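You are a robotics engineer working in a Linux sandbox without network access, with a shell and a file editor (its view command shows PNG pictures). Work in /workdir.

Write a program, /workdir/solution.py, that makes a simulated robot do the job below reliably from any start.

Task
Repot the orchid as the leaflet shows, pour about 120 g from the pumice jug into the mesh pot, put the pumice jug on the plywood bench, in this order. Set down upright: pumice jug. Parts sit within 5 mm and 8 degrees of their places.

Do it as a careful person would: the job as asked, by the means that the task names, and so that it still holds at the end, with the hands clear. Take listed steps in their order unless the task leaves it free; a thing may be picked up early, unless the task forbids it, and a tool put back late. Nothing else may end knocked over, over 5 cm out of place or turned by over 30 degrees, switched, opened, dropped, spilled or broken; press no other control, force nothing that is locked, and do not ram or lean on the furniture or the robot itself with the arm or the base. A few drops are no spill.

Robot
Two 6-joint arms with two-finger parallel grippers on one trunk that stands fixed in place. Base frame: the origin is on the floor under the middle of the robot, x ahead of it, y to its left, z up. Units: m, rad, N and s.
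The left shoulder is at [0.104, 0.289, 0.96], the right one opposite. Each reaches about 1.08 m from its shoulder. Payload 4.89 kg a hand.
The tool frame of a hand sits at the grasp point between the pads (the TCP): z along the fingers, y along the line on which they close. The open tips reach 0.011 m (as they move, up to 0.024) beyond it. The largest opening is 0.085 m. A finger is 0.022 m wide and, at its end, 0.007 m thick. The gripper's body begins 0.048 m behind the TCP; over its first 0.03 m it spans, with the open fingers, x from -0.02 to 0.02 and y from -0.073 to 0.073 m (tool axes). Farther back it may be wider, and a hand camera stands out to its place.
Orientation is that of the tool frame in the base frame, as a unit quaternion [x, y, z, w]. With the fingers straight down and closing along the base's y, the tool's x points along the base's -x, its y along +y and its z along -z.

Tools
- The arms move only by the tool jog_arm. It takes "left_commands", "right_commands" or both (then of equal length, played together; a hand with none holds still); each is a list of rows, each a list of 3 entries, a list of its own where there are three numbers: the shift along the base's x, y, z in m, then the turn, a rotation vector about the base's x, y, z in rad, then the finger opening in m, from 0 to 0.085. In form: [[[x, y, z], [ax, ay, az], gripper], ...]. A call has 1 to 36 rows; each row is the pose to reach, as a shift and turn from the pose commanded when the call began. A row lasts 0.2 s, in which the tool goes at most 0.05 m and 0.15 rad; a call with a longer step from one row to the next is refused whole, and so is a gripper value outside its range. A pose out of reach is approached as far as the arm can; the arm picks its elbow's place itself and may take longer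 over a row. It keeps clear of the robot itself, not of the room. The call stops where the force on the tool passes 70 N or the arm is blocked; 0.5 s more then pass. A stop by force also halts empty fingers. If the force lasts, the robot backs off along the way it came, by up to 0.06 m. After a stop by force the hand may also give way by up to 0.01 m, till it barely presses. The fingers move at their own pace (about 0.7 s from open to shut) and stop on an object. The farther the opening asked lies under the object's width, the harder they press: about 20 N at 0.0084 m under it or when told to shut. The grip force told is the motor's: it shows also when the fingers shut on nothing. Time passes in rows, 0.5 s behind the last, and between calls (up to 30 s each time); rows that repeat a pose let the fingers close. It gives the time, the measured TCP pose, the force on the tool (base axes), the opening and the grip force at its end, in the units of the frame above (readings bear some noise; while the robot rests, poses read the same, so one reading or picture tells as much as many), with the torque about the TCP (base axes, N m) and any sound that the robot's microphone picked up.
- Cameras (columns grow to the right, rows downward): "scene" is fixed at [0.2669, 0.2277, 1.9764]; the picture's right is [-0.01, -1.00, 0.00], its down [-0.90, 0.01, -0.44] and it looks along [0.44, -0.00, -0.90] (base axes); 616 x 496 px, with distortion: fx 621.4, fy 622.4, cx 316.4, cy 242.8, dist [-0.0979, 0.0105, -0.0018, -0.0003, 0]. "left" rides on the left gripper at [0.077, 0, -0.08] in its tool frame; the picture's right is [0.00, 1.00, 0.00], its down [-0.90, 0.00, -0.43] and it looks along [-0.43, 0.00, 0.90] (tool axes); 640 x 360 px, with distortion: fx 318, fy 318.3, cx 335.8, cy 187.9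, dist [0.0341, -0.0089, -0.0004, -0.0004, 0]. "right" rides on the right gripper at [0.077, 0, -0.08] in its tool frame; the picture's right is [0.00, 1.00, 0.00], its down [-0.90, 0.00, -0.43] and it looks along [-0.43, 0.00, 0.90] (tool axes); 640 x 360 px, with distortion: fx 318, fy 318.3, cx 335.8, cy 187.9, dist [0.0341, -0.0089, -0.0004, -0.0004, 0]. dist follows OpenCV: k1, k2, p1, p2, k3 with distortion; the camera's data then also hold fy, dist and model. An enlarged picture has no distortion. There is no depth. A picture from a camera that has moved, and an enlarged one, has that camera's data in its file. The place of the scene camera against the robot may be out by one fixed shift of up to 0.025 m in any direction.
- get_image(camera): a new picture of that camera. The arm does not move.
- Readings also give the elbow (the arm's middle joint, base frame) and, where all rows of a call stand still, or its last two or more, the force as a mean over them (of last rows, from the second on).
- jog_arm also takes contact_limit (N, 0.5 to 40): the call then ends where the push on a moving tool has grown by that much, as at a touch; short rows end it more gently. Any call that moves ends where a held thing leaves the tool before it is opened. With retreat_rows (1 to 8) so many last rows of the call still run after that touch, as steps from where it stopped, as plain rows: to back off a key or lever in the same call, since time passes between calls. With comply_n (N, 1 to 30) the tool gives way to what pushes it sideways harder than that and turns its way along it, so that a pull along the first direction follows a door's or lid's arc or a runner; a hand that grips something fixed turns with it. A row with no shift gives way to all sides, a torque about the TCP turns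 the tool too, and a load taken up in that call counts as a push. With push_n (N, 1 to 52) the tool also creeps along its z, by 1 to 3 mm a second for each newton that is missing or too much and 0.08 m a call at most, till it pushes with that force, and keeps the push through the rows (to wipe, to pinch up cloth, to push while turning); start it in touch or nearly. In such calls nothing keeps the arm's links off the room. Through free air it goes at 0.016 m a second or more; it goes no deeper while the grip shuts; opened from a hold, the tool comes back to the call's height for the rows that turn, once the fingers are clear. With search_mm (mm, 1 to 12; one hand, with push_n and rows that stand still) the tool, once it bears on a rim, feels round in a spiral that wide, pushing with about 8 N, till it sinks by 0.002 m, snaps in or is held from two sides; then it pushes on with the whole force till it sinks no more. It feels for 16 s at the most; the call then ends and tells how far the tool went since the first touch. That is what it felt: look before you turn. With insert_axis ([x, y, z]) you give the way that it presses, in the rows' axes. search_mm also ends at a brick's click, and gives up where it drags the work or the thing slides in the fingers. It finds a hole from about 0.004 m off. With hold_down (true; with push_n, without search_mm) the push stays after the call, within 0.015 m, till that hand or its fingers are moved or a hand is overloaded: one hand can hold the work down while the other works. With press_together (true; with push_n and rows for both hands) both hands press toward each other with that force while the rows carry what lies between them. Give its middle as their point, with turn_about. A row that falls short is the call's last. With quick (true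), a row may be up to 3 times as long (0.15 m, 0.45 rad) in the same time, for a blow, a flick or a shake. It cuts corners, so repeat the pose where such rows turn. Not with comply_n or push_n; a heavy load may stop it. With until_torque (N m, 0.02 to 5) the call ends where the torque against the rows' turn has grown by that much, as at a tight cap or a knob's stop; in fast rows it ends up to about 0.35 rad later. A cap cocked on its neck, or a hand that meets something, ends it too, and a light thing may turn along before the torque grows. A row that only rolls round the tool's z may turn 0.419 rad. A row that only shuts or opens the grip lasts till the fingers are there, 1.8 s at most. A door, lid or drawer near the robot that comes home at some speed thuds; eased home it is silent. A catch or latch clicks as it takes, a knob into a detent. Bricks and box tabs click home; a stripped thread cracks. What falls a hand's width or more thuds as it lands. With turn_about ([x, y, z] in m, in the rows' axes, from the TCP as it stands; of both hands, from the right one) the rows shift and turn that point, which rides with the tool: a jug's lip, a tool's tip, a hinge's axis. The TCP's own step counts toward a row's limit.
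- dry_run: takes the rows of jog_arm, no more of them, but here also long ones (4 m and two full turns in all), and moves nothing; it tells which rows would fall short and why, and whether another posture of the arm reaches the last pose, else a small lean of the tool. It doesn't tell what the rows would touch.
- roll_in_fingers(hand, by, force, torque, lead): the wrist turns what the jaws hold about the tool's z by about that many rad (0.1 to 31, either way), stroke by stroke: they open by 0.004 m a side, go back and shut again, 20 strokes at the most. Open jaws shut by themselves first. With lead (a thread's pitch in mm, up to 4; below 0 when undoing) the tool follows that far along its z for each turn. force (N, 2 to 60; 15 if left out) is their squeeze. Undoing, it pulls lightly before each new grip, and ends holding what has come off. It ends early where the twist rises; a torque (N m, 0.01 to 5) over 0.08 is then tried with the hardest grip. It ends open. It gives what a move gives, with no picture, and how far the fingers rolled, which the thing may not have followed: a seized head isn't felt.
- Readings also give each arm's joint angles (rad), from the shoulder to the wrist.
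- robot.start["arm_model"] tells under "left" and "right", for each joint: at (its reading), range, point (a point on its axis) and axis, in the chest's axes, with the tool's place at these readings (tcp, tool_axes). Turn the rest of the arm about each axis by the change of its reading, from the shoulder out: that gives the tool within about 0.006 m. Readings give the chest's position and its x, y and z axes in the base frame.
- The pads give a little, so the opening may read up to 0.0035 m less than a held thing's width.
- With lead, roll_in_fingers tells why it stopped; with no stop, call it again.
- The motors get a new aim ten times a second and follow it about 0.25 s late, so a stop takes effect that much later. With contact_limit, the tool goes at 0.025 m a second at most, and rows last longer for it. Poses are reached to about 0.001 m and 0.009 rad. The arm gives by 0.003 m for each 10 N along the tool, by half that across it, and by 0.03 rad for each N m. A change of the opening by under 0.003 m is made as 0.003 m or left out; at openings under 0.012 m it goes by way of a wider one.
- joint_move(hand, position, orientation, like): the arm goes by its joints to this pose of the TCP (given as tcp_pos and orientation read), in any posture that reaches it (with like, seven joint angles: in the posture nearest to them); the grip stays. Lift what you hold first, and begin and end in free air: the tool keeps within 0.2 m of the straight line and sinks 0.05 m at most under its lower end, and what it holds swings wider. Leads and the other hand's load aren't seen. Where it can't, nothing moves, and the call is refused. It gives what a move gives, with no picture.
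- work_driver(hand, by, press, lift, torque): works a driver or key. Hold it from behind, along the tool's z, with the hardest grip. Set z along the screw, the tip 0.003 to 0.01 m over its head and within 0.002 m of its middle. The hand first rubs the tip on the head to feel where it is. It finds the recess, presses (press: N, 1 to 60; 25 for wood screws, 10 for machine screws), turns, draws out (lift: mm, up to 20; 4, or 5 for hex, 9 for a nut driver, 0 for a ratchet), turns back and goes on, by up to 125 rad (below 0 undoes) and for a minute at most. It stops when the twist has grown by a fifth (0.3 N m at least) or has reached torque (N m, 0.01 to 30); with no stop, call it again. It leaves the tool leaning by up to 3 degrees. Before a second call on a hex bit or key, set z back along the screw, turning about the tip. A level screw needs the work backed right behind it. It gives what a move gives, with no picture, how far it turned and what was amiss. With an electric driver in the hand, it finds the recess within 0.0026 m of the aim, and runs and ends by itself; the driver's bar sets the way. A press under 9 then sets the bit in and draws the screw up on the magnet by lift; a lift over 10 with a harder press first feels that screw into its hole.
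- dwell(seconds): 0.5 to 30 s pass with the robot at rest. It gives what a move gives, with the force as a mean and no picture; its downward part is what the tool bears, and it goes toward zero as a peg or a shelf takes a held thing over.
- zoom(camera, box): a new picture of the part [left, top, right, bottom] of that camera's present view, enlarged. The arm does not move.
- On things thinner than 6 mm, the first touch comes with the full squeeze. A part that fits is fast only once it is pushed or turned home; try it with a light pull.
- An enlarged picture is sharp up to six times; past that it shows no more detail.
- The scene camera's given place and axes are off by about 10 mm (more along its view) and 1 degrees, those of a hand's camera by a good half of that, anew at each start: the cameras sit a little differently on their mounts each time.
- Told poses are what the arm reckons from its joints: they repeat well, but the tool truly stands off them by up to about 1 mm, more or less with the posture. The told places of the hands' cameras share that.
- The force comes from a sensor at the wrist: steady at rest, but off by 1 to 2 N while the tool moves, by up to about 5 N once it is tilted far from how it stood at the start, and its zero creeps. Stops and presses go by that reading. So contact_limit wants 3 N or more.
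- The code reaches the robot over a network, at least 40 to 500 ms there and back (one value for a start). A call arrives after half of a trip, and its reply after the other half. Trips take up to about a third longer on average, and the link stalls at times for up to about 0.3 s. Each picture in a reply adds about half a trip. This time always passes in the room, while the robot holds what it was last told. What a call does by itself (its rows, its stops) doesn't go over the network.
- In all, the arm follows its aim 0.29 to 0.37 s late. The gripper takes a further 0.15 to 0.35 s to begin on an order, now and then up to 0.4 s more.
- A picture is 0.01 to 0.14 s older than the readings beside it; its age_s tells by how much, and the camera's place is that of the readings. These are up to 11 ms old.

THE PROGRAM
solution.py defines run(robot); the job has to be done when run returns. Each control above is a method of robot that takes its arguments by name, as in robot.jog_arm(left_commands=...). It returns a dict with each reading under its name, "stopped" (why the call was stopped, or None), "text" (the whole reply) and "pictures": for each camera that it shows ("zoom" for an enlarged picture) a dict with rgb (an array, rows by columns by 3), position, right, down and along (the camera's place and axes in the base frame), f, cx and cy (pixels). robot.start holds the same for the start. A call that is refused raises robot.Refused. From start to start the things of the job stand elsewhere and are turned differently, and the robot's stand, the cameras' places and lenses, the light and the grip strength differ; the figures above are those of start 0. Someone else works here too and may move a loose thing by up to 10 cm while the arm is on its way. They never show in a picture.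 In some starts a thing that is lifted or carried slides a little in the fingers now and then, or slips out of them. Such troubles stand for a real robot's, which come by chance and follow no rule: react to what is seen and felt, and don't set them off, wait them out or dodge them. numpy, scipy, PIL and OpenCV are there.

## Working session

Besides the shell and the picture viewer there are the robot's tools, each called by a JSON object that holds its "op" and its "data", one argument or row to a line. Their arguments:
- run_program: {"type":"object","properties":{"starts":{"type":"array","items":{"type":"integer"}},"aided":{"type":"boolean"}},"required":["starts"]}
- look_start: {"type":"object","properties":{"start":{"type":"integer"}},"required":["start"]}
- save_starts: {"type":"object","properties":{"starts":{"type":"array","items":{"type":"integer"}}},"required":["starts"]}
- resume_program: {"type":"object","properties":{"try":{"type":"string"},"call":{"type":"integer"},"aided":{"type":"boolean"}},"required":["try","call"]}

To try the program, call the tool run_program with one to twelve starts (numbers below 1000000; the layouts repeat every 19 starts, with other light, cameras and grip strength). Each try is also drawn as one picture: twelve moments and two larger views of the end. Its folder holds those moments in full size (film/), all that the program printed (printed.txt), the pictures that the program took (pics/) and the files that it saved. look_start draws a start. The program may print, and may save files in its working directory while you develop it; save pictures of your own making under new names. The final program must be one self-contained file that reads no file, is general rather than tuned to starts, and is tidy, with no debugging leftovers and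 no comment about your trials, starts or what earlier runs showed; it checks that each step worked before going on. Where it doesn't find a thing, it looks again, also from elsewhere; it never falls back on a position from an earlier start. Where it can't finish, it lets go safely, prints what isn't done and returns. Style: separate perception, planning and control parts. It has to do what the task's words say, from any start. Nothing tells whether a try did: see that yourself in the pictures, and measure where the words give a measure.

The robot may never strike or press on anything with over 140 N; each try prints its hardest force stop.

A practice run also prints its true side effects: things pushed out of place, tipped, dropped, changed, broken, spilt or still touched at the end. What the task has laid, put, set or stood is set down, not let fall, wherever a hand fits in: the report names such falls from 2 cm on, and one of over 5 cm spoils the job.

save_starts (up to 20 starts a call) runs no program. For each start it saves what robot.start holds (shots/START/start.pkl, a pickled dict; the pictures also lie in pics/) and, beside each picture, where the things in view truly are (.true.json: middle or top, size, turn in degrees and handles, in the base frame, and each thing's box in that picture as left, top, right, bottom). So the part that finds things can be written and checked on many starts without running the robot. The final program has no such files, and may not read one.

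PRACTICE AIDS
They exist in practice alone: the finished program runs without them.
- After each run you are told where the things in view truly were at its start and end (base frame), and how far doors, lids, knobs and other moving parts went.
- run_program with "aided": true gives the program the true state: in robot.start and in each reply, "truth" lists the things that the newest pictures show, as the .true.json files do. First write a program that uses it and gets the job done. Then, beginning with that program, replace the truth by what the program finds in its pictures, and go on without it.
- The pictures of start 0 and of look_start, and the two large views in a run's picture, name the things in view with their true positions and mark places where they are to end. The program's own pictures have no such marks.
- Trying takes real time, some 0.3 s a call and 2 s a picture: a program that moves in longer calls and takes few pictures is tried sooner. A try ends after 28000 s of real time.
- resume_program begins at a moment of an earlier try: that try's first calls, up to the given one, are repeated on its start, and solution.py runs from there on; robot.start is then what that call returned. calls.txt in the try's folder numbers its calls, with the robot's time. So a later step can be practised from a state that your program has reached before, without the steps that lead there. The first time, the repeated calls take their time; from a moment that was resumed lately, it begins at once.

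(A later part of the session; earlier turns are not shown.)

```bash
cd /workdir; cat src/c_perception.py
```

```text
# ======================================================================================
# Perception
# ======================================================================================

@dataclass(frozen=True)
class Looks:
    marks: tuple                  # rows of a colour, whether it shows there (1 or -1), and points
    sides: tuple = ()             # further marks, which move when the thing is turned
    edges: np.ndarray = None      # sharp edges, as dashes
    shaft: tuple = ()             # a round body: radius and height at its lower and upper end
    wobble: float = 0.0           # how far it may lean where it stands
    hidden: float = -1.0          # height up to which it stands in a hole
    enough: float = 0.55          # support with which it counts as seen


def slot_edges(across, along):
    corners = np.array([(across, along, 0), (-across, along, 0), (-across, -along, 0), (across, -along, 0)])
    return chain(*apply(TAG_SLOT @ at(MESH_HEIGHT * Z), corners[[0, 1, 2, 3, 0]]))


def disc(radius, height):
    return np.vstack([circle(radius, height, 10), circle(radius / 2, height, 5)])


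def leaf_margins():
    """Both margins of the orchid's outer leaves, each given by its tip and three bends a side in mm."""
    leaves = np.array([
        ((-94, 23, 254), (-56, 23, 228), (-36, 19, 194), (-24, 11, 147), (-69, 7, 241), (-45, 0, 206), (-22, 0, 135)),
        ((-73, -5, 187), (-50, 5, 174), (-38, 5, 160), (-32, 5, 140), (-59, -10, 179), (-44, -11, 163), (-29, -10, 129)),
        ((81, 7, 235), (59, 12, 209), (45, 14, 188), (29, 11, 146), (53, 3, 226), (33, -1, 197), (21, 0, 147)),
        ((73, -6, 186), (58, 2, 177), (44, 6, 162), (32, 7, 133), (51, -10, 177), (43, -7, 163), (34, -4, 134))])
    curve = np.vander(np.linspace(0.1, 3, 14), 4) @ inv(np.vander(range(4)))
    return curve @ leaves[:, [[0, 1, 2, 3], [0, 4, 5, 6]]] / 1000


LOOKS = {
    COVER: Looks((("blue", 1, disc(0.064, 0.115)), ("blue", -1, circle(0.086, 0.115, 12))),
                 edges=ring(COVER_RIM, COVER_HEIGHT, 80)),
    RISER: Looks(
        (("grey", 1, np.vstack([circle(0.045, 0.02, 18), circle(0.003, 0.02, 6)])),
         ("wood", 1, np.vstack([circle(0.06, 0.02, 12), circle(0.03, 0.02, 13)]))),
        edges=np.vstack([ring(0.047, 0.02, 36), ring(0.043, 0.02, 36), ring(0.047, 0, 24)] + [
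            apply(turn(Z, spoke), chain((0.012, y, 0.02), (0.04, y, 0.02), step=0.007))
            for spoke in range(0, 360, 60) for y in (0.0015, -0.0015)])),
    MESH: Looks(
        (("dark", 1, disc(0.052, 0.105)), ("dark", -1, circle(0.078, 0.105, 14)),
         ("blue", -1, disc(0.05, 0.105))),
        edges=np.vstack([ring(MESH_RIM, 0.105, 44), ring(0.0604, 0.105, 28),
                         slot_edges(0.0045, 0.0135), slot_edges(0.0025, 0.011)]
                        + [ring(radius, 0.105, 12, spot(CANE_TUBE)) for radius in (0.0073, 0.0048)]
                        + [ring(radius, 0.105, 12, spot(GAUGE_TUBE)) for radius in (0.0098, 0.0075)])),
    CONE: Looks((("green", 1, np.vstack([disc(0.02, 0.004), line(0.01 * Z, 0.046 * Z, 0.007)])),
                 ("green", -1, circle(0.031, 0, 14))),
                edges=np.vstack([ring(0.024, 0.0035, 40), ring(0.005, 0.048, 16)])),
    ORCHID: Looks((("green", 1, line(0.085 * Z, 0.2 * Z, 0.01)),),
                  (("green", 1, leaf_margins().mean(1)[:, 2::2].reshape(-1, 3)),),
                  np.vstack([dashes(margin) for leaf in leaf_margins() for margin in leaf]), wobble=2),
    CANE: Looks((("green", 1, line(0.04 * Z, 0.197 * Z, 0.008)),
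                 ("green", -1, np.vstack([circle(0.018, z, 6) for z in (0.06, 0.12, 0.18)]))),
                edges=np.vstack([ring(0.0035, z, 10) for z in (0, 0.2)]), shaft=((0.0035, 0), (0.0035, 0.2)),
                wobble=2, hidden=0.035, enough=0.72),
    GAUGE: Looks((("wood", -1, line(0.035 * Z, 0.075 * Z, 0.004)),),
                 edges=np.vstack([ring(0.006, z, 10) for z in (0, 0.066, 0.075, 0.084)]),
                 shaft=((0.006, 0), (0.006, 0.085)), wobble=1.5, hidden=0.03),
    TAG: Looks((("yellow", 1, line(0.04 * Z, 0.087 * Z, 0.004)),),
               (("yellow", 1, np.vstack([line((0, y, 0.04), (0, y, 0.087), 0.008) for y in (-0.007, 0.007)])),),
               chain((0, -0.009, 0), (0, -0.009, 0.09), (0, 0.009, 0.09), (0, 0.009, 0), (0, -0.009, 0),
                     step=0.003), wobble=1.5, hidden=0.032, enough=0.68),
    JUG: Looks(
        (("grey", 1, np.vstack([disc(0.03, 0.03), disc(0.03, 0.06)])),
         ("grey", -1, np.vstack([circle(0.06, 0, 14), circle(0.055, 0.125, 14)]))),
        (("grey", 1, line((0.05, 0, 0.103), (0.072, 0, 0.098), 0.004)),
         ("grey", -1, np.array([(0.07, -0.02, 0.1), (0.07, 0.02, 0.1), (0.088, -0.012, 0.1), (0.088, 0.012, 0.1)]))),
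        np.vstack([ring(JUG_RIM, JUG_HEIGHT, 40), ring(0.04, JUG_HEIGHT, 40), ring(0.039, 0, 24)] + [
            chain((0.047, y, 0.103), (0.066, y, 0.102), (0.073, y, 0.097), step=0.004)
            for y in (-0.0055, 0.0055)]), ((0.039, 0.002), (0.0425, 0.12))),
}


JUG_TOP = Looks((), edges=np.vstack([ring(radius, JUG_HEIGHT, 60) for radius in (JUG_RIM, 0.04)]))
JUG_SIDE = Looks((), shaft=LOOKS[JUG].shaft, edges=np.vstack([
    ring(JUG_RIM, JUG_HEIGHT, 30), ring(0.039, 0, 20),
    chain((0.045, 0, 0.032), (0.062, 0, 0.0385), (0.0675, 0, 0.045), (0.0685, 0, 0.075)),
    chain((0.045, 0, 0.02), (0.068, 0, 0.029), (0.0775, 0, 0.038), (0.0795, 0, 0.05), (0.0795, 0, 0.075))]))


def finger_corners(tool, opening):
    """The corners of four convex pieces that cover the fingers."""
    pad = ((-0.001, 0.001), (0.008, 0.001), (0.015, -0.02), (0.015, -0.04), (-0.001, -0.04))
    link = ((-0.001, -0.036), (0.022, -0.034), (0.036, -0.05), (0.036, -0.06), (-0.01, -0.06))
    return [apply(tool, np.array([(x, side * (opening / 2 + y), finger_tip(opening) + z)
                                  for x in (-width, width) for y, z in piece]))
            for side in (1, -1) for piece, width in ((pad, 0.012), (link, 0.018))]


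def plays(spread=0.0, rise=0.0, tilt=0.0, yaw=0.0):
    """How far a pose may be off: its shift and turn along and about the three axes."""
    return np.array([spread, spread, rise, *np.radians([tilt, tilt, yaw])])


class Camera:
    """What is learnt about a camera: the error of its mount, and the colour that wood has in it."""

    def __init__(self):
        self.mount, self.wood = np.eye(4), np.log([190.0, 162.0, 125.0])


class View:
    """A picture, with the corners of the fingers that may show in it."""

    def __init__(self, picture, camera, fingers=()):
        self.camera, self.fingers, self.maps = camera, fingers, {}
        self.light = np.log(np.float32(picture["rgb"]) + 8)
        self.size = np.array(self.light.shape[1::-1])
        self.told = rigid(picture["position"], Rotation.from_matrix(
            np.column_stack([picture[axis] for axis in ("right", "down", "along")])).as_rotvec())
        self.focal = np.array([picture["f"], picture.get("fy", picture["f"])])
        self.centre = np.array([picture["cx"], picture["cy"]])
        self.lens = picture.get("dist", np.zeros(5))

    @property
    def pose(self):
        return self.told @ self.camera.mount

    def project(self, points):
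        inverse = inv(self.pose)
        local = inverse[:3, :3] @ points.reshape(-1, 3).T + inverse[:3, 3:]
        x, y = np.clip(local[:2] / np.maximum(local[2], 1e-3), -1.5, 1.5)
        k1, k2, p1, p2, _ = self.lens
        r2 = x * x + y * y
        gain = 1 + r2 * (k1 + r2 * k2) + 2 * (p1 * y + p2 * x)
        pixels = np.array([x * gain + p2 * r2, y * gain + p1 * r2]) * self.focal[:, None] + self.centre[:, None]
        return pixels.T.reshape(*points.shape[:-1], 2)

    def scale(self, points):
        """Pixels to the metre at the points."""
        return self.focal[0] / np.maximum(apply(inv(self.pose), points)[..., 2], 0.02)

    def box(self, points):
        """The part of the picture that takes in the points."""
        pixels = self.project(points)
        half = self.size * np.clip(((np.ptp(pixels, axis=0) + 36) / self.size).max(), 1 / 5, 1) / 2
        middle = np.clip((pixels.min(0) + pixels.max(0)) / 2, half, self.size - half)
        return np.r_[middle - half, middle + half].astype(int).tolist()

    @cached_property
    def clear(self):
        """One where the picture shows something other than the fingers."""
        mask = np.pad(np.ones(self.size[::-1] - 6, np.float32), 3)
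        for corners in self.fingers:
            cv2.fillConvexPoly(mask, cv2.convexHull(np.int32(self.project(corners))), 0)
        return mask

    @cached_property
    def tones(self):
        """The picture with the colour given back that its bright parts have lost."""
        smooth = cv2.GaussianBlur(self.light, (0, 0), 0.7)
        grey = smooth.mean(-1, keepdims=True)
        return np.float32(grey + (smooth - grey) / np.interp(np.exp(grey), (150, 210, 245), (1, 0.8, 0.48)))

    @cached_property
    def glaring(self):
        """Where the picture has the cream colour of wood that is too bright for the camera."""
        red, green, blue = cv2.split(np.exp(cv2.GaussianBlur(self.light, (0, 0), 0.7)))
        return (red > 255) & (green - blue > 34) & (blue > 165)

    def colour(self, name, blur):
        """From 1 where the picture has that colour to -1 where it has not."""
        if (name, blur) not in self.maps:
            red, green, blue = cv2.split((self.tones - np.float32(self.camera.wood)) * ~self.glaring[..., None])
            warm, verdant, bright = red - blue, green - red, (red + green + blue) / 3
            margins = {"wood": (warm + 0.16, 0.4 - warm, 0.13 - verdant, verdant + 0.15, bright + 1.2),
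                       "grey": (-0.15 - warm, warm + 0.45, 0.2 - verdant, (bright + 0.9) / 4),
                       "dark": ((-0.5 - bright) / 4,),
                       "blue": (-0.6 - warm, blue - green - 0.3),
                       "green": (verdant - 0.19, green - blue + 0.08),
                       "yellow": (green - blue - 0.45, 0.12 - verdant, verdant + 0.2)}[name]
            shown = np.clip(np.min(margins, 0) / 0.04, -1, 1) * self.clear
            self.maps[name, blur] = cv2.GaussianBlur(shown, (0, 0), blur)
        return self.maps[name, blur]

    def grain(self, blur):
        """The direction across edges as a complex number of twice its angle, near 1 for clear ones."""
        if blur not in self.maps:
            smooth = cv2.GaussianBlur(self.light, (0, 0), max(0.7, blur / 2))
            slope = cv2.Sobel(smooth, cv2.CV_32F, 1, 0) + 1j * cv2.Sobel(smooth, cv2.CV_32F, 0, 1)
            grain = (slope ** 2).sum(-1)
            grain *= self.clear / (np.sqrt(abs(grain)) + 1e-6) / (np.sqrt(abs(grain)) + 0.4 / blur ** 0.5)
            self.maps[blur] = cv2.GaussianBlur(grain.real, (0, 0), blur) + 1j * cv2.GaussianBlur(grain.imag, (0, 0), blur)
        return self.maps[blur]

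    def trace(self, strokes, reach):
        """Where the picture's edges pass the strokes: pixels, their normals, and which were found."""
        start, end = np.moveaxis(self.project(strokes), 1, 0)
        along = (end - start) / np.maximum(norm(end - start, axis=1, keepdims=True), 1e-9)
        across = along[:, ::-1] * [1, -1]
        reach = max(1.5, reach * np.median(self.scale(strokes[:, 0])))
        ways = np.arange(-reach - 1, reach + 1.1, 0.5)
        pixels = (start + ways[:, None, None] * across) + np.arange(-2, 3)[:, None, None, None] * along
        smooth = cv2.GaussianBlur(self.light, (0, 0), 0.7)
        profile = np.mean([cv2.remap(smooth, np.float32(band), None, cv2.INTER_CUBIC) for band in pixels], 0)
        step = norm(profile[2:] - profile[:-2], axis=-1)
        peak, each = step[1:-1].argmax(0) + 1, np.arange(len(strokes))
        before, top, after = step[peak - 1, each], step[peak, each], step[peak + 1, each]
        way = ways[peak + 1] + 0.25 * (before - after) / np.minimum(before - 2 * top + after, -1e-6)
        found = (top > np.maximum(np.maximum(before, after), 0.03)) & (pick(self.clear, start) > 0.5)
        return start + way[:, None] * across, across, found


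def pick(image, pixels):
    """The image's values at the pixels, and zero outside it."""
    return map_coordinates(image, [pixels[..., 1], pixels[..., 0]], order=1)


def outline(looks, poses, view):
    """The edges that a thing at each of the poses shows to a view, as strokes in the base frame."""
    shapes = [(poses, looks.edges)]
    if looks.shaft:
        low, high = (radius * X + height * Z for radius, height in looks.shaft)
        x, y, _ = spot(inv(poses) @ view.pose).T
        for side in (1, -1):
            flank = np.arctan2(y, x) + side * np.arccos(np.minimum(1, low[0] / np.hypot(x, y)))
            shapes.append((poses @ rigids(np.outer(flank, np.r_[0, 0, 0, Z])), chain(low, high, step=norm(high - low) / 20)))
    points = [apply(frames, strokes[strokes[:, 0, 2] > looks.hidden].reshape(-1, 3)) for frames, strokes in shapes]
    return np.hstack(points).reshape(len(poses), -1, 2, 3)


def blur_for(view, pose, width):
    """A width at the thing in pixels, in steps of half an octave so that the maps can be kept."""
    return float(2 ** (np.round(2 * np.log2(max(0.7, width * view.scale(spot(pose))))) / 2))


def colour_score(looks, views, poses, width):
    """How well the colours agree with a thing at each pose, from -1 to 1; the worst mark counts most."""
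    scores = []
    for name, sign, points in looks.marks + looks.sides:
        agreed, shown = 0, 0.5
        for view in views:
            pixels = view.project(apply(poses, points))
            agreed += sign * pick(view.colour(name, blur_for(view, poses[len(poses) // 2], width)), pixels).mean(-1)
            shown += pick(view.clear, pixels).mean(-1)
        scores.append(agreed / shown)
    return (np.min(scores, 0) + np.mean(scores, 0)) / 2 if scores else np.zeros(len(poses))


def edge_score(looks, views, poses, width):
    """How well the pictures' edges agree with a thing at each pose, from -1 to 1."""
    scores = []
    for view in views:
        start, end = np.moveaxis(view.project(outline(looks, poses, view)), 2, 0)
        along = (end - start) @ [1, 1j] + 1e-9
        grain = pick(view.grain(blur_for(view, poses[0], width)), start)
        scores.append(-(grain * (along.conj() / abs(along)) ** 2).real.mean(-1))
    return np.mean(scores, 0)


def match(looks, views, poses, width):
    return colour_score(looks, views, poses, width) / 4 + edge_score(looks, views, poses, width)


def misses(view, strokes, traced):
    """How far the strokes lie from the edges that were traced for them, in units of the noise."""
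    pixels, across, found = traced
    noise = np.maximum(0.4, 0.0004 * view.scale(strokes[:, 0]))
    return (np.sum((view.project(strokes[:, 0]) - pixels) * across, 1) / noise)[found]


def fit(looks, views, guess, play, pivot=np.eye(4)):
    """A thing's pose near the guess, and the share of its features that the views bear out.

    The play counts in the frame of the pivot, which is given in the frame of the thing."""
    random = np.random.default_rng(0)
    posed = lambda changes: guess @ pivot @ rigids(changes * play) @ inv(pivot)
    best = np.zeros((1, 6))
    for shrink, width in ((1, 0.002), (0.5, 0.002), (0.3, 0.0014), (0.15, 0.001), (0.08, 0.0007), (0.04, 0.0007)):
        tries = np.vstack([best, random.choice(best, 500) + shrink * random.normal(size=(500, 6))])
        scores = match(looks, views, posed(tries), width) - 0.002 * np.sum(tries ** 2, 1)
        best = tries[np.argsort(-scores)[:20]]
    change = best[0]
    strokes = lambda change: [outline(looks, posed(change[None]), view)[0] for view in views]
    errors = lambda change: np.concatenate(list(map(misses, views, strokes(change), traces)))

    def costs(change):
        error = errors(change)
        return np.r_[np.sign(error) * np.sqrt(np.log1p(error ** 2) * 30 / max(len(error), 1)), change]

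    for reach in (0.0012, 0.0008):
        traces = [view.trace(shape, reach) for view, shape in zip(views, strokes(change))]
        change = least_squares(costs, change, xtol=1e-3, ftol=1e-3).x
    shown = sum(pick(view.clear, view.project(shape[:, 0])).sum() for view, shape in zip(views, strokes(change)))
    return posed(change[None])[0], np.sum(abs(errors(change)) < 1.5) / max(shown, 20)


def in_batches(score, looks, views, poses):
    """Coarse scores of many poses, worked out a few at a time to save memory."""
    batches = np.array_split(poses, 1 + len(poses) // 500)
    return np.concatenate([score(looks, views, batch, 0.003) for batch in batches])


def turned(poses, angles):
    return (poses[..., None, :, :] @ np.array([turn(Z, angle) for angle in angles])).reshape(-1, 4, 4)


def around(middle, radius, step=0.006):
    """A level grid of places to search."""
    ways = np.arange(-radius, radius + 0.001, min(step, radius / 4))
    return np.array([middle + (x, y, 0) for x in ways for y in ways])


def find(looks, period, views, places):
    """The likeliest pose of a thing that stands upright near one of the places, and its support."""
    poses = rigids(np.c_[places, 0 * places])
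    for score, count in ((colour_score, 1200), (match, 120)):
        if len(poses) > count:
            poses = poses[np.argsort(-in_batches(score, replace(looks, sides=()), views, poses))[:count]]
    poses = turned(poses, range(0, period, 15))
    scores, found = in_batches(match, looks, views, poses), []
    for _ in range(4 if len(places) > 1000 else 2):
        pose = poses[scores.argmax()]
        scores[(norm(spot(poses) - spot(pose), axis=1) < 0.02) & (poses[:, :3, 0] @ pose[:3, 0] > 0)] = -1
        for spread in (0.005, 0.003):
            turns = turned(at([*spot(pose)[:2], places[0, 2]]), range(0, period, 2))
            pose, support = fit(looks, views, turns[match(looks, views, turns, 0.0014).argmax()],
                                plays(spread, 0.001, looks.wobble, 3))
        found.append((match(looks, views, pose[None], 0.001)[0], pose, support))
    for view in views:
        view.maps.clear()
    return max(found, key=lambda row: row[0])[1:]


def bare(part, **changes):
    """The looks of a thing away from the bench, where only its edges can be relied on."""
    return replace(LOOKS[part], marks=(), sides=(), **changes)


def held_pose(part, view, tool, held):
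    """Where a thing sits in the tool frame: the pads let it slide and swing, but only along them."""
    up = held[:3, 2] * [1, 0, 1]
    pads = rigid(0.015 * Z, np.arctan2(up[0], up[2]) * Y)
    play = np.r_[0.0015, 0.0007, 0.004, np.radians([1, 2.5, 1])]
    pose, support = fit(bare(part, hidden=-1), [view], tool @ held, play, inv(held) @ pads)
    return inv(tool) @ pose, support


def hanging_pose(view, tool, held):
    """Where the jug hangs in the tool frame, from a view of its side; its handle lies between the pads."""
    pose, support = fit(JUG_SIDE, [view], tool @ held, np.r_[0.005, 0.005, 0.005, np.radians([0, 7, 0])],
                        at(HANDLE_CORNER))
    seen, eye = inv(tool) @ pose, apply(inv(tool), spot(view.pose))
    sight = eye - apply(seen, JUG_HEIGHT / 2 * Z)
    return at(-sight * seen[1, 3] / sight[1]) @ seen, support


def calibrate(camera, sightings, places, doubt=0.02):
    """Corrects the camera's mount from views of things with a rim, and gives their better places.

    The doubt is how far the places given may be out."""
    parts = list(dict.fromkeys(part for part, _ in sightings))
    tops = {part: part.surface[:, 2].max() * Z for part in parts}
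    leeway = np.r_[np.full(6, 0.02), np.full(3 * len(parts), doubt)]
    for spread in (0.009, 0.004, 0.002):
        seen = []
        for part, view in sightings:
            pose, support = fit(LOOKS[part], [view], places[part], plays(spread, spread, yaw=3))
            if support > 0.45:
                seen.append((parts.index(part), view.told, apply(inv(view.pose) @ pose, tops[part])))

        def errors(values):
            mount, middles = rigid(values[:3], values[3:6]), values[6:].reshape(-1, 3)
            pairs = [(apply(inv(told @ mount), middles[k]), local) for k, told, local in seen]
            return np.r_[np.ravel([(*(a[:2] / a[2] - b[:2] / b[2]) / 0.001, (a[2] / b[2] - 1) / 0.01)
                                   for a, b in pairs]), (values - start) / leeway]

        start = np.r_[np.zeros(6), np.ravel([apply(places[part], tops[part]) for part in parts])]
        values = least_squares(errors, start, loss="soft_l1", x_scale=0.001).x
        camera.mount = rigid(values[:3], values[3:6])
        places = {part: at(middle - tops[part], yaw_of(places[part]))
                  for part, middle in zip(parts, values[6:].reshape(-1, 3))}
    if len(seen) < 2:
        raise Failed("the cover pot's rim is not to be seen")
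    return places


def survey_bench(views, height, places):
    """The bench's front edge, left edge and top, and points on whatever else may stand on it.

    Space is free where any view sees wood through it, but what bears something up is a wooden rack."""
    xs, ys, zs = np.arange(0.3, 1.3, 0.012), np.arange(-0.5, 0.8, 0.012), height + np.arange(0, 0.26, 0.012)
    cells = np.stack(np.meshgrid(xs, ys, zs, indexing="ij"), -1)
    wood, explained = np.zeros((2, *cells.shape[:3]), bool)
    other = np.zeros(wood.shape)
    for view in views:
        pixels, eye = view.project(cells), spot(view.pose)
        depth = np.zeros(view.size[::-1], np.float32)
        for part, pose in places.items():
            points = apply(pose, part.surface)
            shape = cv2.fillConvexPoly(0 * depth, cv2.convexHull(np.int32(view.project(points))),
                                       norm(points - eye, axis=1).max() + 0.01)
            depth = np.maximum(depth, cv2.dilate(shape, np.ones((9, 9))))
        shown = pick(view.colour("wood", 1.0), pixels)
        wood |= shown > 0.3
        other += shown < -0.3
        explained |= pick(depth, pixels) > norm(cells - eye, axis=-1)
    top = cv2.morphologyEx(np.uint8(wood[..., 0]), cv2.MORPH_OPEN, np.ones((3, 3))) > 0
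    front = np.percentile(xs[top.argmax(0)][top.any(0)], 30)
    left = np.percentile(ys[::-1][top[:, ::-1].argmax(1)][top.any(1)], 70)
    unknown = ~wood & ~explained
    on_racks = unknown & (other >= 3) & (zs < height + 0.07)
    racks = np.logical_or.accumulate(on_racks[..., ::-1], axis=2)[..., ::-1]
    solid = np.logical_and.accumulate(unknown | racks, axis=2)
    solid &= (cells > (front + 0.04, -np.inf, height)).all(-1) & (cells[..., 1] < left - 0.03)
    return np.array([front, left, height]), cells[solid]


def balance(camera, views):
    """Learns the colour that wood has in the camera, from views of the bench."""
    for _ in range(3):
        samples = [view.tones[(view.colour("wood", 1.0) > 0.5) & ~view.glaring] for view in views]
        camera.wood = np.median(np.vstack(samples), 0)
        for view in views:
            view.maps.clear()


def pumice_level(views, jugs):
    """The mean height of the pumice in the jug, from views into it while it leans different ways.

    The views may be out by some centimetres, so each is set right by the jug's rim."""
    shifts = np.array([at(place) for place in around(np.zeros(3), 0.024, 0.002)])
    shift = shifts[sum(edge_score(JUG_TOP, [view], shifts @ jug, 0.002) for view, jug in zip(views, jugs)).argmax()]
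    across = np.arange(-0.033, 0.0331, 0.0006)
    heights = np.arange(0.005, JUG_HEIGHT, 0.001)
    cells = np.stack(np.meshgrid(across, across, heights), -1)
    layers = []
    for view, jug in zip(views, jugs):
        pose, support = fit(JUG_TOP, [view], shift @ jug, plays(0.002, 0.015))
        if support < 0.4:
            raise Failed("the jug's rim is not to be seen")
        light = view.light.mean(-1)
        layers.append(pick(cv2.GaussianBlur(light, (0, 0), 0.8) - cv2.GaussianBlur(light, (0, 0), 6),
                           view.project(apply(pose, cells))))
    pooled = lambda values: cv2.GaussianBlur(values, (0, 0), 4)
    mismatch = pooled(np.var(layers, 0)) / (pooled(np.mean(np.square(layers), 0)) + 1e-4)
    inside = norm(cells[:, :, 0, :2], axis=-1) < 0.03
    found = np.sort(heights[mismatch.argmin(-1)][inside])
    return found[len(found) // 10:-len(found) // 10].mean()
```

```bash
cd /workdir; cat src/d_planning.py src/e_control.py
```

```text
# ======================================================================================
# Planning
# ======================================================================================

FAR = 0.03
TRUNK = 0.2
SHOULDERS = np.array([0.18, 0.55, 0.93])
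ARM_RADIUS = 0.044
OVERHANG = 0.06
STEEPEST, ROCK = 98, 40
ROCKING = ROCK * np.interp(range(23), (0, 5, 6, 16, 17, 22), (0, 1, 1, -1, -1, 0))


@lru_cache(maxsize=None)
def hand_spheres(opening):
    """Rows of (x, y, z, radius) in the tool frame that cover the gripper and its camera."""
    half = opening / 2
    tip = finger_tip(opening)
    swing = 0.8 * (1 - opening / 0.085) - 0.12
    knuckle = (0.0306 + 0.0317 * np.cos(swing), -0.0835 + 0.0317 * np.sin(swing))
    joint = (half + 0.0255, tip - 0.051)
    bars = (((half + 0.0035, tip - 0.0035), (half + 0.0035, tip - 0.0035), 0.0075, 0.0035),
            ((half + 0.0035, tip - 0.0035), (half + 0.0035, tip - 0.0035), 0.0, 0.0035),
            ((half + 0.0055, tip - 0.012), (half + 0.0065, tip - 0.036), 0.005, 0.0055),
            ((half + 0.015, tip - 0.046), joint, 0.007, 0.007),
            (joint, knuckle, 0.007, 0.007),
            ((half + 0.0075, tip - 0.0445), (0.0132, -0.0775), 0.013, 0.0065))
    rows = {(x, side * y, z, radius) for start, end, offset, radius in bars
            for y, z in line(start, end, 0.013) for x in (offset, -offset) for side in (1, -1)}
    body = [(0, y, -0.068, 0.02) for y in (-0.015, 0.015)]
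    body += [(0, 0, -z, 0.041) for z in np.arange(0.1, 0.22, 0.025)]
    body += [(0.083, 0, -0.092, 0.021), (0.052, 0, -0.1, 0.016), (-0.044, 0, -0.095, 0.021)]
    return np.array(sorted(rows) + body)


class Kinematics:
    """Closed-form postures of one arm, elbow up; the right arm mirrors the left."""

    def __init__(self, start, side):
        model = start["arm_model"][side]
        point, axis = np.array(model["point"]), np.array(model["axis"])
        self.base = np.array(start["chest position"]) + point[0]
        self.mirror = np.array([1, 1 if side == "left" else -1, 1])
        self.limits = np.delete(np.array(model["range"]), 2, axis=0)
        across = axis[1]
        self.upper, self.lower = (norm(np.cross(point[b] - point[a], across))
                                  for a, b in ((1, 3), (3, 4)))
        self.offset = abs((point[5] - point[0]) @ across)
        self.wrist = abs((point[6] - point[4]) @ axis[5])
        self.hand = abs((np.array(model["tcp"]) - point[5]) @ axis[6])

    def solve(self, poses):
        """Joint angles, spare reach (negative: none) and spheres on the arm, for each pose."""
        tool_x, tool_z = poses[..., :3, 0] * self.mirror, poses[..., :3, 2] * self.mirror
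        centre = (spot(poses) - self.base) * self.mirror - self.hand * tool_z
        aside = np.clip(self.offset / norm(centre[..., :2], axis=-1), 0, 1)
        swing = np.arctan2(centre[..., 1], centre[..., 0]) + np.arcsin(aside)
        out = np.stack([np.cos(swing), np.sin(swing), 0 * swing], -1)
        across = np.cross(Z, out)
        dot = lambda a, b: np.sum(a * b, -1)
        pitch = np.arctan2(dot(tool_z, out), -tool_z[..., 2])
        link = out * np.cos(pitch)[..., None] + Z * np.sin(pitch)[..., None]
        wrist = centre - self.wrist * link + self.offset * across
        span = norm(wrist, axis=-1)
        bend = np.arccos(np.clip((span ** 2 - self.upper ** 2 - self.lower ** 2)
                                 / (2 * self.upper * self.lower), -1, 1))
        raised = np.arctan2(dot(wrist, out), wrist[..., 2]) - np.arctan2(
            self.lower * np.sin(bend), self.upper + self.lower * np.cos(bend))
        side = np.arcsin(np.clip(dot(tool_z, across), -1, 1))
        roll = np.arctan2(dot(np.cross(link, tool_x), tool_z), -dot(link, tool_x))
        joints = np.stack([-swing, raised, bend, raised + bend + pitch, np.pi / 2 + side, roll], -1)
        slack = np.minimum(joints - self.limits[:, 0], self.limits[:, 1] - joints).min(-1)
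        spare = np.min([self.upper + self.lower - 0.004 - span, (slack - 0.05) / 5,
                        (1.15 - abs(side)) / 5, (raised + 0.5) / 5], axis=0)
        elbow = self.upper * (out * np.sin(raised)[..., None] + Z * np.cos(raised)[..., None])
        balls = [centre - 0.02 * tool_z] + [centre - way * link for way in (-0.012, 0.05, 0.112)]
        balls += [wrist + way * across for way in (-0.12, -0.075, -0.03, 0.02)]
        balls += [wrist + share * (elbow - wrist) for share in np.linspace(0.1, 1, 9)]
        return joints, spare, np.stack(balls, -2) * self.mirror + self.base


class Space:
    """What stands in the way: surface points, the bench top and the robot's own body."""

    def __init__(self, arm, bench, clouds):
        self.arm, self.bench = arm, bench
        self.tree = cKDTree(np.vstack(clouds))

    def gaps(self, points, radii, bench=True):
        gap = self.tree.query(points, distance_upper_bound=FAR + np.max(radii))[0] - radii
        if bench:
            below = np.maximum(points[..., 2] - self.bench[2], 0)
            before = np.maximum(self.bench[0] - points[..., 0], 0)
            beside = self.bench[1] + OVERHANG - points[..., 1]
            gap = np.minimum(gap, np.minimum(np.hypot(below, before), beside) - radii)
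        return np.minimum(gap.min(-1), FAR)

    def clearance(self, poses, opening, load=None):
        """Least distance of the hand, the arm and a load from everything else, for each pose."""
        hand = hand_spheres(opening)
        points, arm = apply(poses, hand[:, :3]), self.arm.solve(poses)[2]
        gap = np.minimum(self.gaps(points, hand[:, 3]), self.gaps(arm, ARM_RADIUS))
        bulk = points[..., -10:, None, :] - arm[..., None, 7:13, :]
        gap = np.minimum(gap, norm(bulk, axis=-1).min((-1, -2)) - 0.095)
        body = np.minimum(norm(arm[..., :2], axis=-1) - TRUNK, norm(np.maximum(abs(arm) - SHOULDERS, 0), axis=-1))
        gap = np.minimum(gap, body[..., :12].min(-1) - ARM_RADIUS)
        if load is not None:
            gap = np.minimum(gap, self.gaps(apply(poses, load), 0.004))
        return gap

    def strain(self, paths):
        """Cost of reaching along each path: infinite where the arm cannot follow it."""
        joints, spare, _ = self.arm.solve(paths)
        jump = abs(np.diff(joints, axis=-2)).max((-1, -2), initial=0)
        least = spare.min(-1)
        return np.where((least < 0) | (jump > 1), np.inf, np.maximum(0, 1 - least / 0.03) ** 2)

    def price(self, paths, opening, least=0.001):
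        """Cost of short ways close to things: their strain, and more the tighter they are."""
        cost = self.strain(paths)
        able = np.isfinite(cost)
        if able.any():
            gap = self.clearance(paths[able], opening).min(-1)
            cost[able] += np.where(gap < least, np.inf, 4 * np.maximum(0, 1 - gap / 0.015) ** 2)
        return cost

    def attitude(self, pose):
        """A tool orientation as its swing from straight down and its yaw, unwound as the wrist is."""
        axis = np.cross(-Z, pose[:3, 2])
        swing = axis / max(norm(axis), 1e-9) * np.arccos(np.clip(-pose[2, 2], -1, 1))
        facing = bearing(spot(pose) - self.arm.base)
        middle = facing + np.degrees(self.arm.solve(pose)[0][5]) * self.arm.mirror[1]
        return np.r_[swing, middle + wrap(yaw_of(rigid(rotvec=-swing) @ pose @ DOWN) - middle)]

    def path(self, stops, attitudes, pivot):
        """Poses that take the pivot, a point in the tool frame, straight from stop to stop."""
        rows = np.c_[stops, attitudes]
        scale = np.array([0.015] * 3 + [0.08] * 3 + [4.5])
        rows = np.vstack([np.linspace(a, b, 1 + max(1, int(norm((b - a) / scale))), endpoint=False)
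                          for a, b in zip(rows, rows[1:])] + [rows[-1]])
        poses = np.tile(np.eye(4), (len(rows), 1, 1))
        poses[:, :3, :3] = (Rotation.from_rotvec(rows[:, 3:6]) * Rotation.from_rotvec(
            np.radians(rows[:, 6:]) * Z)).as_matrix() @ DOWN[:3, :3]
        poses[:, :3, 3] = rows[:, :3] - poses[:, :3, :3] @ pivot
        return poses

    def route(self, start, end, opening, load=None, pivot=np.zeros(3)):
        """The cheapest of a family of paths that go up, across and down; None if all are blocked."""
        a, b = apply(start, pivot), apply(end, pivot)
        first, last = self.attitude(start), self.attitude(end)
        ends = self.clearance(np.array([start, end]), opening, load)
        aside = toward(bearing(b - a) + 90)
        options = [(norm(b - a), 0, np.array([a, a, (a + b) / 2, b, b]))]
        for rise, pull, bow, share in product((0, 0.03, 0.06, 0.1, 0.15, 0.2, 0.27), (0, 0.05, 0.12, 0.22),
                                              (0, 0.06, -0.06, 0.13, -0.13), (0, 0.4)):
            top = max(a[2], b[2]) + rise
            up, over = [np.r_[p[:2], top] - pull * toward(bearing(p - self.arm.base)) for p in (a, b)]
            stops = np.array([a, up, (up + over) / 2 + bow * aside, over, b])
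            length = norm(np.diff(stops, axis=0), axis=1).sum()
            options.append((length + 0.1 * share + abs(bow), share, stops))
        best, cheapest = None, np.inf
        for length, share, stops in sorted(options, key=lambda option: option[0]):
            if length >= cheapest:
                break
            poses = self.path(stops, [first + (last - first) * part
                                      for part in (0, share, 0.5, 1 - share, 1)], pivot)
            if not np.isfinite(self.strain(poses[3:])):
                continue
            away = [norm(spot(poses) + poses[:, :3, :3] @ pivot - stop, axis=1) for stop in (a, b)]
            wish = np.min([np.full(len(poses), FAR)] + [gap + way / 2 for gap, way in zip(ends, away)], 0)
            gap = self.clearance(poses, opening, load)
            cost = length + 40 * np.maximum(0, wish - gap).max()
            if (gap > np.minimum(wish - 0.002, 0.008)).all() and cost < cheapest:
                best, cheapest = poses, cost
        return best


def viewpoints(space, blockers, camera, target, distance, heading, slant, spin=0, used=()):
    """Tool poses that aim the hand's camera at target, the nearest to the wish first.

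    The camera looks toward heading, slant away from straight down, and is rolled by spin.
    It keeps out of line with the camera places already used, so that the views add to each other."""
    overhead = turn(Z, -90) @ DOWN
    changes = np.array(list(product((0, 20, -20, 45, -45, 80, -80, 110, -110), (0, 10, -10, 20, 30),
                                    (0, 40, -40, 90, -90), (0, 0.05))))
    eyes = np.array([at(target, heading + swing) @ turn(Y, -slant - tip)
                     @ at((distance + back) * Z, spin + roll) @ overhead
                     for swing, tip, roll, back in changes])
    tools = eyes @ inv(camera)
    sight = target + (spot(eyes) - target)[:, None] * np.linspace(0.1, 1, 19)[:, None]
    cost = (abs(changes) @ [1 / 40, 1 / 15, 1 / 90, 8] + space.price(tools[:, None], 0.085, 0.02)
            + 6 * (1 - blockers.gaps(sight, 0.0, bench=False) / FAR))
    for eye in used:
        cost += 12 * np.maximum(0, np.cos(2 * np.radians(heading + changes[:, 0] - bearing(target - eye))))
    return [tools[k] for k in np.argsort(cost)[:8] if np.isfinite(cost[k])]


@dataclass
class Transfer:
    """Tool poses for moving a thing: in to the grip, up, down into its place, and away."""
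    part: Part
    held: np.ndarray      # the thing in the tool frame
    goal: np.ndarray
    approach: np.ndarray
    lift: np.ndarray
    entry: np.ndarray
    retreat: np.ndarray

    def undone(self):
        """The transfer that takes the thing back to where it stood."""
        return replace(self, goal=self.lift[0] @ self.held, entry=self.lift[::-1], retreat=self.approach[::-1])

    def regripped(self, held):
        """The transfer for a thing that sits in the hand otherwise than planned."""
        change = self.held @ inv(held)
        return Transfer(self.part, held, self.goal, *(
            path @ change for path in (self.approach, self.lift, self.entry, self.retreat)))


def leaning(poses, moves, axis, angles):
    """Paths on which poses move straight by a vector, while they lean about their own origin."""
    shares = np.linspace(0, 1, 7)
    paths = np.array([turn(axis, angle) for angle in np.interp(shares, (0, 1), angles)])
    paths = paths @ poses[..., None, :, :]
    paths[..., :3, 3] = spot(poses)[..., None, :] + moves[..., None, :] * shares[:, None]
    return paths


def plan_end(space, part, pose, height, opening):
    """For each turn and grasp of a thing at pose: the cost, the hand's way out, and its way up."""
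    turns = np.array([turn(Z, angle) for angle in range(0, 360, part.period)])
    tools = turns[:, None] @ np.array([grasp.tool for grasp in part.grasps])
    backs = np.array([grasp.back for grasp in part.grasps]) @ (pose @ turns)[:, :3, :3].transpose(0, 2, 1)
    axis = toward(bearing(space.arm.base - spot(pose)) + 90)
    itself = Space(space.arm, space.bench, [apply(pose, part.surface)])
    best = np.full(tools.shape[:2], np.inf)
    outs, ups = np.zeros((2, *best.shape, 7, 4, 4))
    for lean in part.leans:
        up = leaning(pose, height * Z, axis, lean) @ tools[:, :, None]
        out = leaning(up[:, :, 0], backs, axis, (0, lean[1] - lean[0]))
        cost = space.price(out, opening) + space.price(up, part.held[1]) + sum(lean) / 8
        able = np.isfinite(cost)
        if able.any():
            cost[able] += np.where(itself.clearance(out[able], opening).min(-1) < -0.004, np.inf, 0)
        better = cost < best
        best[better], outs[better], ups[better] = cost[better], out[better], up[better]
    return best, outs, ups


def plan_transfers(space, part, pose, goals):
    """Yields ways to move a thing to one of the (pose, cost) goals, the cheapest first."""
    taking, approaches, lifts = plan_end(space, part, pose, part.lift, part.opening)
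    taking += [grasp.cost for grasp in part.grasps]
    able = np.flatnonzero(np.isfinite(taking).any(0))
    taken, found = replace(part, grasps=[part.grasps[k] for k in able]), []
    for goal, extra in goals if len(able) else ():
        placing, retreats, entries = plan_end(space, taken, goal, part.entry, part.release)
        for first, (last, column) in product(range(len(taking)), np.argwhere(np.isfinite(placing))):
            k, spin = able[column], (last - first) * part.period
            swing = abs(wrap(yaw_of(goal) + spin - yaw_of(pose)))
            found.append((taking[first, k] + placing[last, column] + extra + swing / 300, first, k,
                          goal @ turn(Z, spin), entries[last, column], retreats[last, column]))
    offered = Counter()
    for cost, first, k, goal, up, out in sorted(found, key=lambda row: row[0]):
        offered[k] += 1
        if np.isfinite(cost) and offered[k] <= 3:
            yield Transfer(part, inv(turn(Z, first * part.period) @ part.grasps[k].tool), goal,
                           approaches[first, k][::-1], lifts[first, k], up[::-1], out)


def load_points(part, held):
    """A sparse cover of a held thing, in the tool frame."""
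    _, first = np.unique(np.round(part.surface / 0.012), axis=0, return_index=True)
    return apply(held, part.surface[first])


def free_places(space, part, cover):
    """Places with room all round on the bench in front of the cover pot, each with a cost for tightness."""
    places = np.array([[space.bench[0] + x, cover[1, 3] + y, space.bench[2]]
                       for x in (0.09, 0.115, 0.14, 0.18, 0.22) for y in np.arange(-0.32, 0.05, 0.03)])
    room = space.tree.query(places + 0.02 * Z)[0] - np.percentile(norm(part.surface[:, :2], axis=1), 75)
    return [(place, 40 * max(0, 0.05 - gap)) for place, gap in zip(places, room) if gap > 0.03]


def detours(space, part, pose, seat):
    """Goals on the way for a thing that cannot be taken to its seat in one go."""
    if part == MESH:
        yield [(seat @ turn(Z, angle), abs(angle) / 100) for angle in (30, -30, 60, -60, 100, -100)]
    if not part.foot:
        near = np.array([space.bench[0] + 0.15, seat[1, 3] - 0.1, space.bench[2]])
        places = sorted(free_places(space, part, seat), key=lambda pair: pair[1] + 3 * norm(pair[0] - near))
        yield [(at(place, yaw_of(pose) + angle), cost) for place, cost in places[:3]
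               for angle in ((0, 50, -50) if part.period == 360 else (0,))]


def tipped(pot, tilt, roll):
    """The jug tipped over the gap in front of the orchid, and rolled about its own axis."""
    lip = spot(pot) + [-0.046, -0.004, MESH_HEIGHT + np.interp(tilt, (45, 65, 85), (0.045, 0.028, 0.012))]
    return at(lip) @ turn(Y, tilt) @ at([-JUG_RIM, 0, -JUG_HEIGHT]) @ turn(Z, roll)


def pouring_roll(space, pot, tool):
    """The cost of a whole pour with the tool at that place on the jug, and the best mean roll for it."""
    rolls = np.arange(150, 211, 10)
    stages = [(45, 0), (60, 0), (80, 0), (80, ROCK), (STEEPEST, ROCK), (STEEPEST, 0), (STEEPEST, -ROCK), (80, -ROCK)]
    jugs = np.array([[tipped(pot, tilt, roll + rock) for tilt, rock in stages] for roll in rolls])
    return min(zip(space.price(jugs @ tool, 0.012) + abs(rolls - 180) / 20, rolls))


def pouring_jug(space, pot):
    """The jug with those grasps of its handle with which the arm can go through a pour."""
    grasps = [replace(grasp, cost=pouring_roll(space, pot, grasp.tool)[0]) for grasp in JUG_BY_HANDLE.grasps]
    if all(np.isinf(grasp.cost) for grasp in grasps):
        raise Failed("there is no room to pour")
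    return replace(JUG_BY_HANDLE, grasps=[grasp for grasp in grasps if np.isfinite(grasp.cost)])


def taking_cost(space, part, pose):
    return np.min(plan_end(space, part, pose, part.lift, part.opening)[0] + [grasp.cost for grasp in part.grasps])


def jug_stations(space, jug, cover):
    """Poses of the jug in which its handle can be taken for pouring, the best first."""
    stations = []
    for (place, cost), aside in product(free_places(space, jug, cover), (-40, -20, 0, 20, 40)):
        station = at(place, bearing(space.arm.base - place) + aside)
        stations.append((station, cost + abs(aside) / 80 + taking_cost(space, jug, station)))
    return sorted((station for station in stations if np.isfinite(station[1])), key=lambda pair: pair[1])[:8]


def pouring_tilts(level, missing):
    """The tilts for a round of pouring: a full jug is eased in, and the last grams come a few at a time."""
    count = round(np.interp(missing, (5, 9, 17, 26, 60, 120), (1, 2, 3, 3.6, 6, 9.4)))
    tilt = np.interp(level - missing / 2 / GRAMS_A_METRE, (0.012, 0.03), (96.5, 93))
    return np.minimum(tilt, np.interp(level, (0.045, 0.07), (93, 87), left=tilt) + 2 * np.arange(count))


def levelled(space, plan, held):
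    """The transfer for a jug that has swung in the hand: it comes down as nearly upright as there is room for."""
    middle = at(apply(held, JUG_HEIGHT / 2 * Z))
    for share in (0, 1 / 3, 2 / 3, 1):
        way = plan.regripped(middle @ rigid(rotvec=share * rotvec(held, plan.held)) @ inv(middle) @ held)
        if np.isfinite(space.price(np.array([way.entry, way.retreat]), plan.part.release)).all():
            break
    return replace(way, held=held)


def swayed(jug, angle):
    """The jug leant to one side, about the grip on its handle."""
    return jug @ at(HANDLE_CORNER) @ turn(X, angle) @ at(-HANDLE_CORNER)


# ======================================================================================
# Control
# ======================================================================================

class Arm:
    """One arm with its gripper and camera. Rows count from the pose last commanded, so that is kept."""

    def __init__(self, robot, side):
        self.robot, self.side, self.reading = robot, side, robot.start
        self.aim, self.opening = self.pose(), 0.085
        self.kinematics, self.camera = Kinematics(robot.start, side), Camera()
        self.finder = View(robot.start["pictures"][side], self.camera)
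        self.lens = inv(self.pose()) @ self.finder.told

    def pose(self):
        swing = Rotation.from_quat(self.reading[f"{self.side}_orientation"]).as_rotvec()
        return rigid(self.reading[f"{self.side}_tcp_pos"], swing)

    def width(self):
        return self.reading[f"{self.side}_grip_width"]

    def holds(self, part):
        return self.opening == part.squeeze and part.held[0] <= self.width() <= part.held[1]

    def play(self, poses, **options):
        """One row for each pose; False if the arm was stopped or fell short."""
        for first in range(0, len(poses), 36):
            batch = poses[first:first + 36]
            rows = [[(spot(pose) - spot(self.aim)).tolist(), rotvec(self.aim, pose).tolist(),
                     self.opening] for pose in batch]
            try:
                self.reading = self.robot.jog_arm(**{f"{self.side}_commands": rows}, **options)
            except self.robot.Refused as refusal:
                raise Failed(f"a move was refused: {refusal}") from refusal
            self.aim = batch[-1]
            if self.reading["stopped"] or norm(spot(self.pose()) - spot(self.aim)) > 0.006:
                self.aim = self.pose()
                return False
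        return True

    def follow(self, poses, step=0.04, angle=4.8, **options):
        return self.play(resample([self.aim, *poses], step, angle) + [poses[-1]], **options)

    def travel(self, poses, angle=4.8):
        """Follows poses through free air."""
        if not self.follow(poses, angle=angle):
            raise Failed(f"the arm did not get through ({self.reading['stopped'] or 'it fell short'})")

    def feel(self, poses, step=0.005):
        """Follows poses slowly; False if it touched something on the way."""
        return self.follow(poses, step, contact_limit=4)

    def grip(self, opening):
        self.opening = opening
        self.play([self.aim] * 3)

    def picture(self, points=None):
        """A picture from the hand's camera, enlarged to the points if there are any."""
        if points is None:
            picture = self.robot.get_image(camera=self.side)["pictures"][self.side]
        else:
            self.finder.told = self.pose() @ self.lens
            picture = self.robot.zoom(camera=self.side, box=self.finder.box(points))["pictures"]["zoom"]
        return View(picture, self.camera, finger_corners(self.pose(), self.width()))
```

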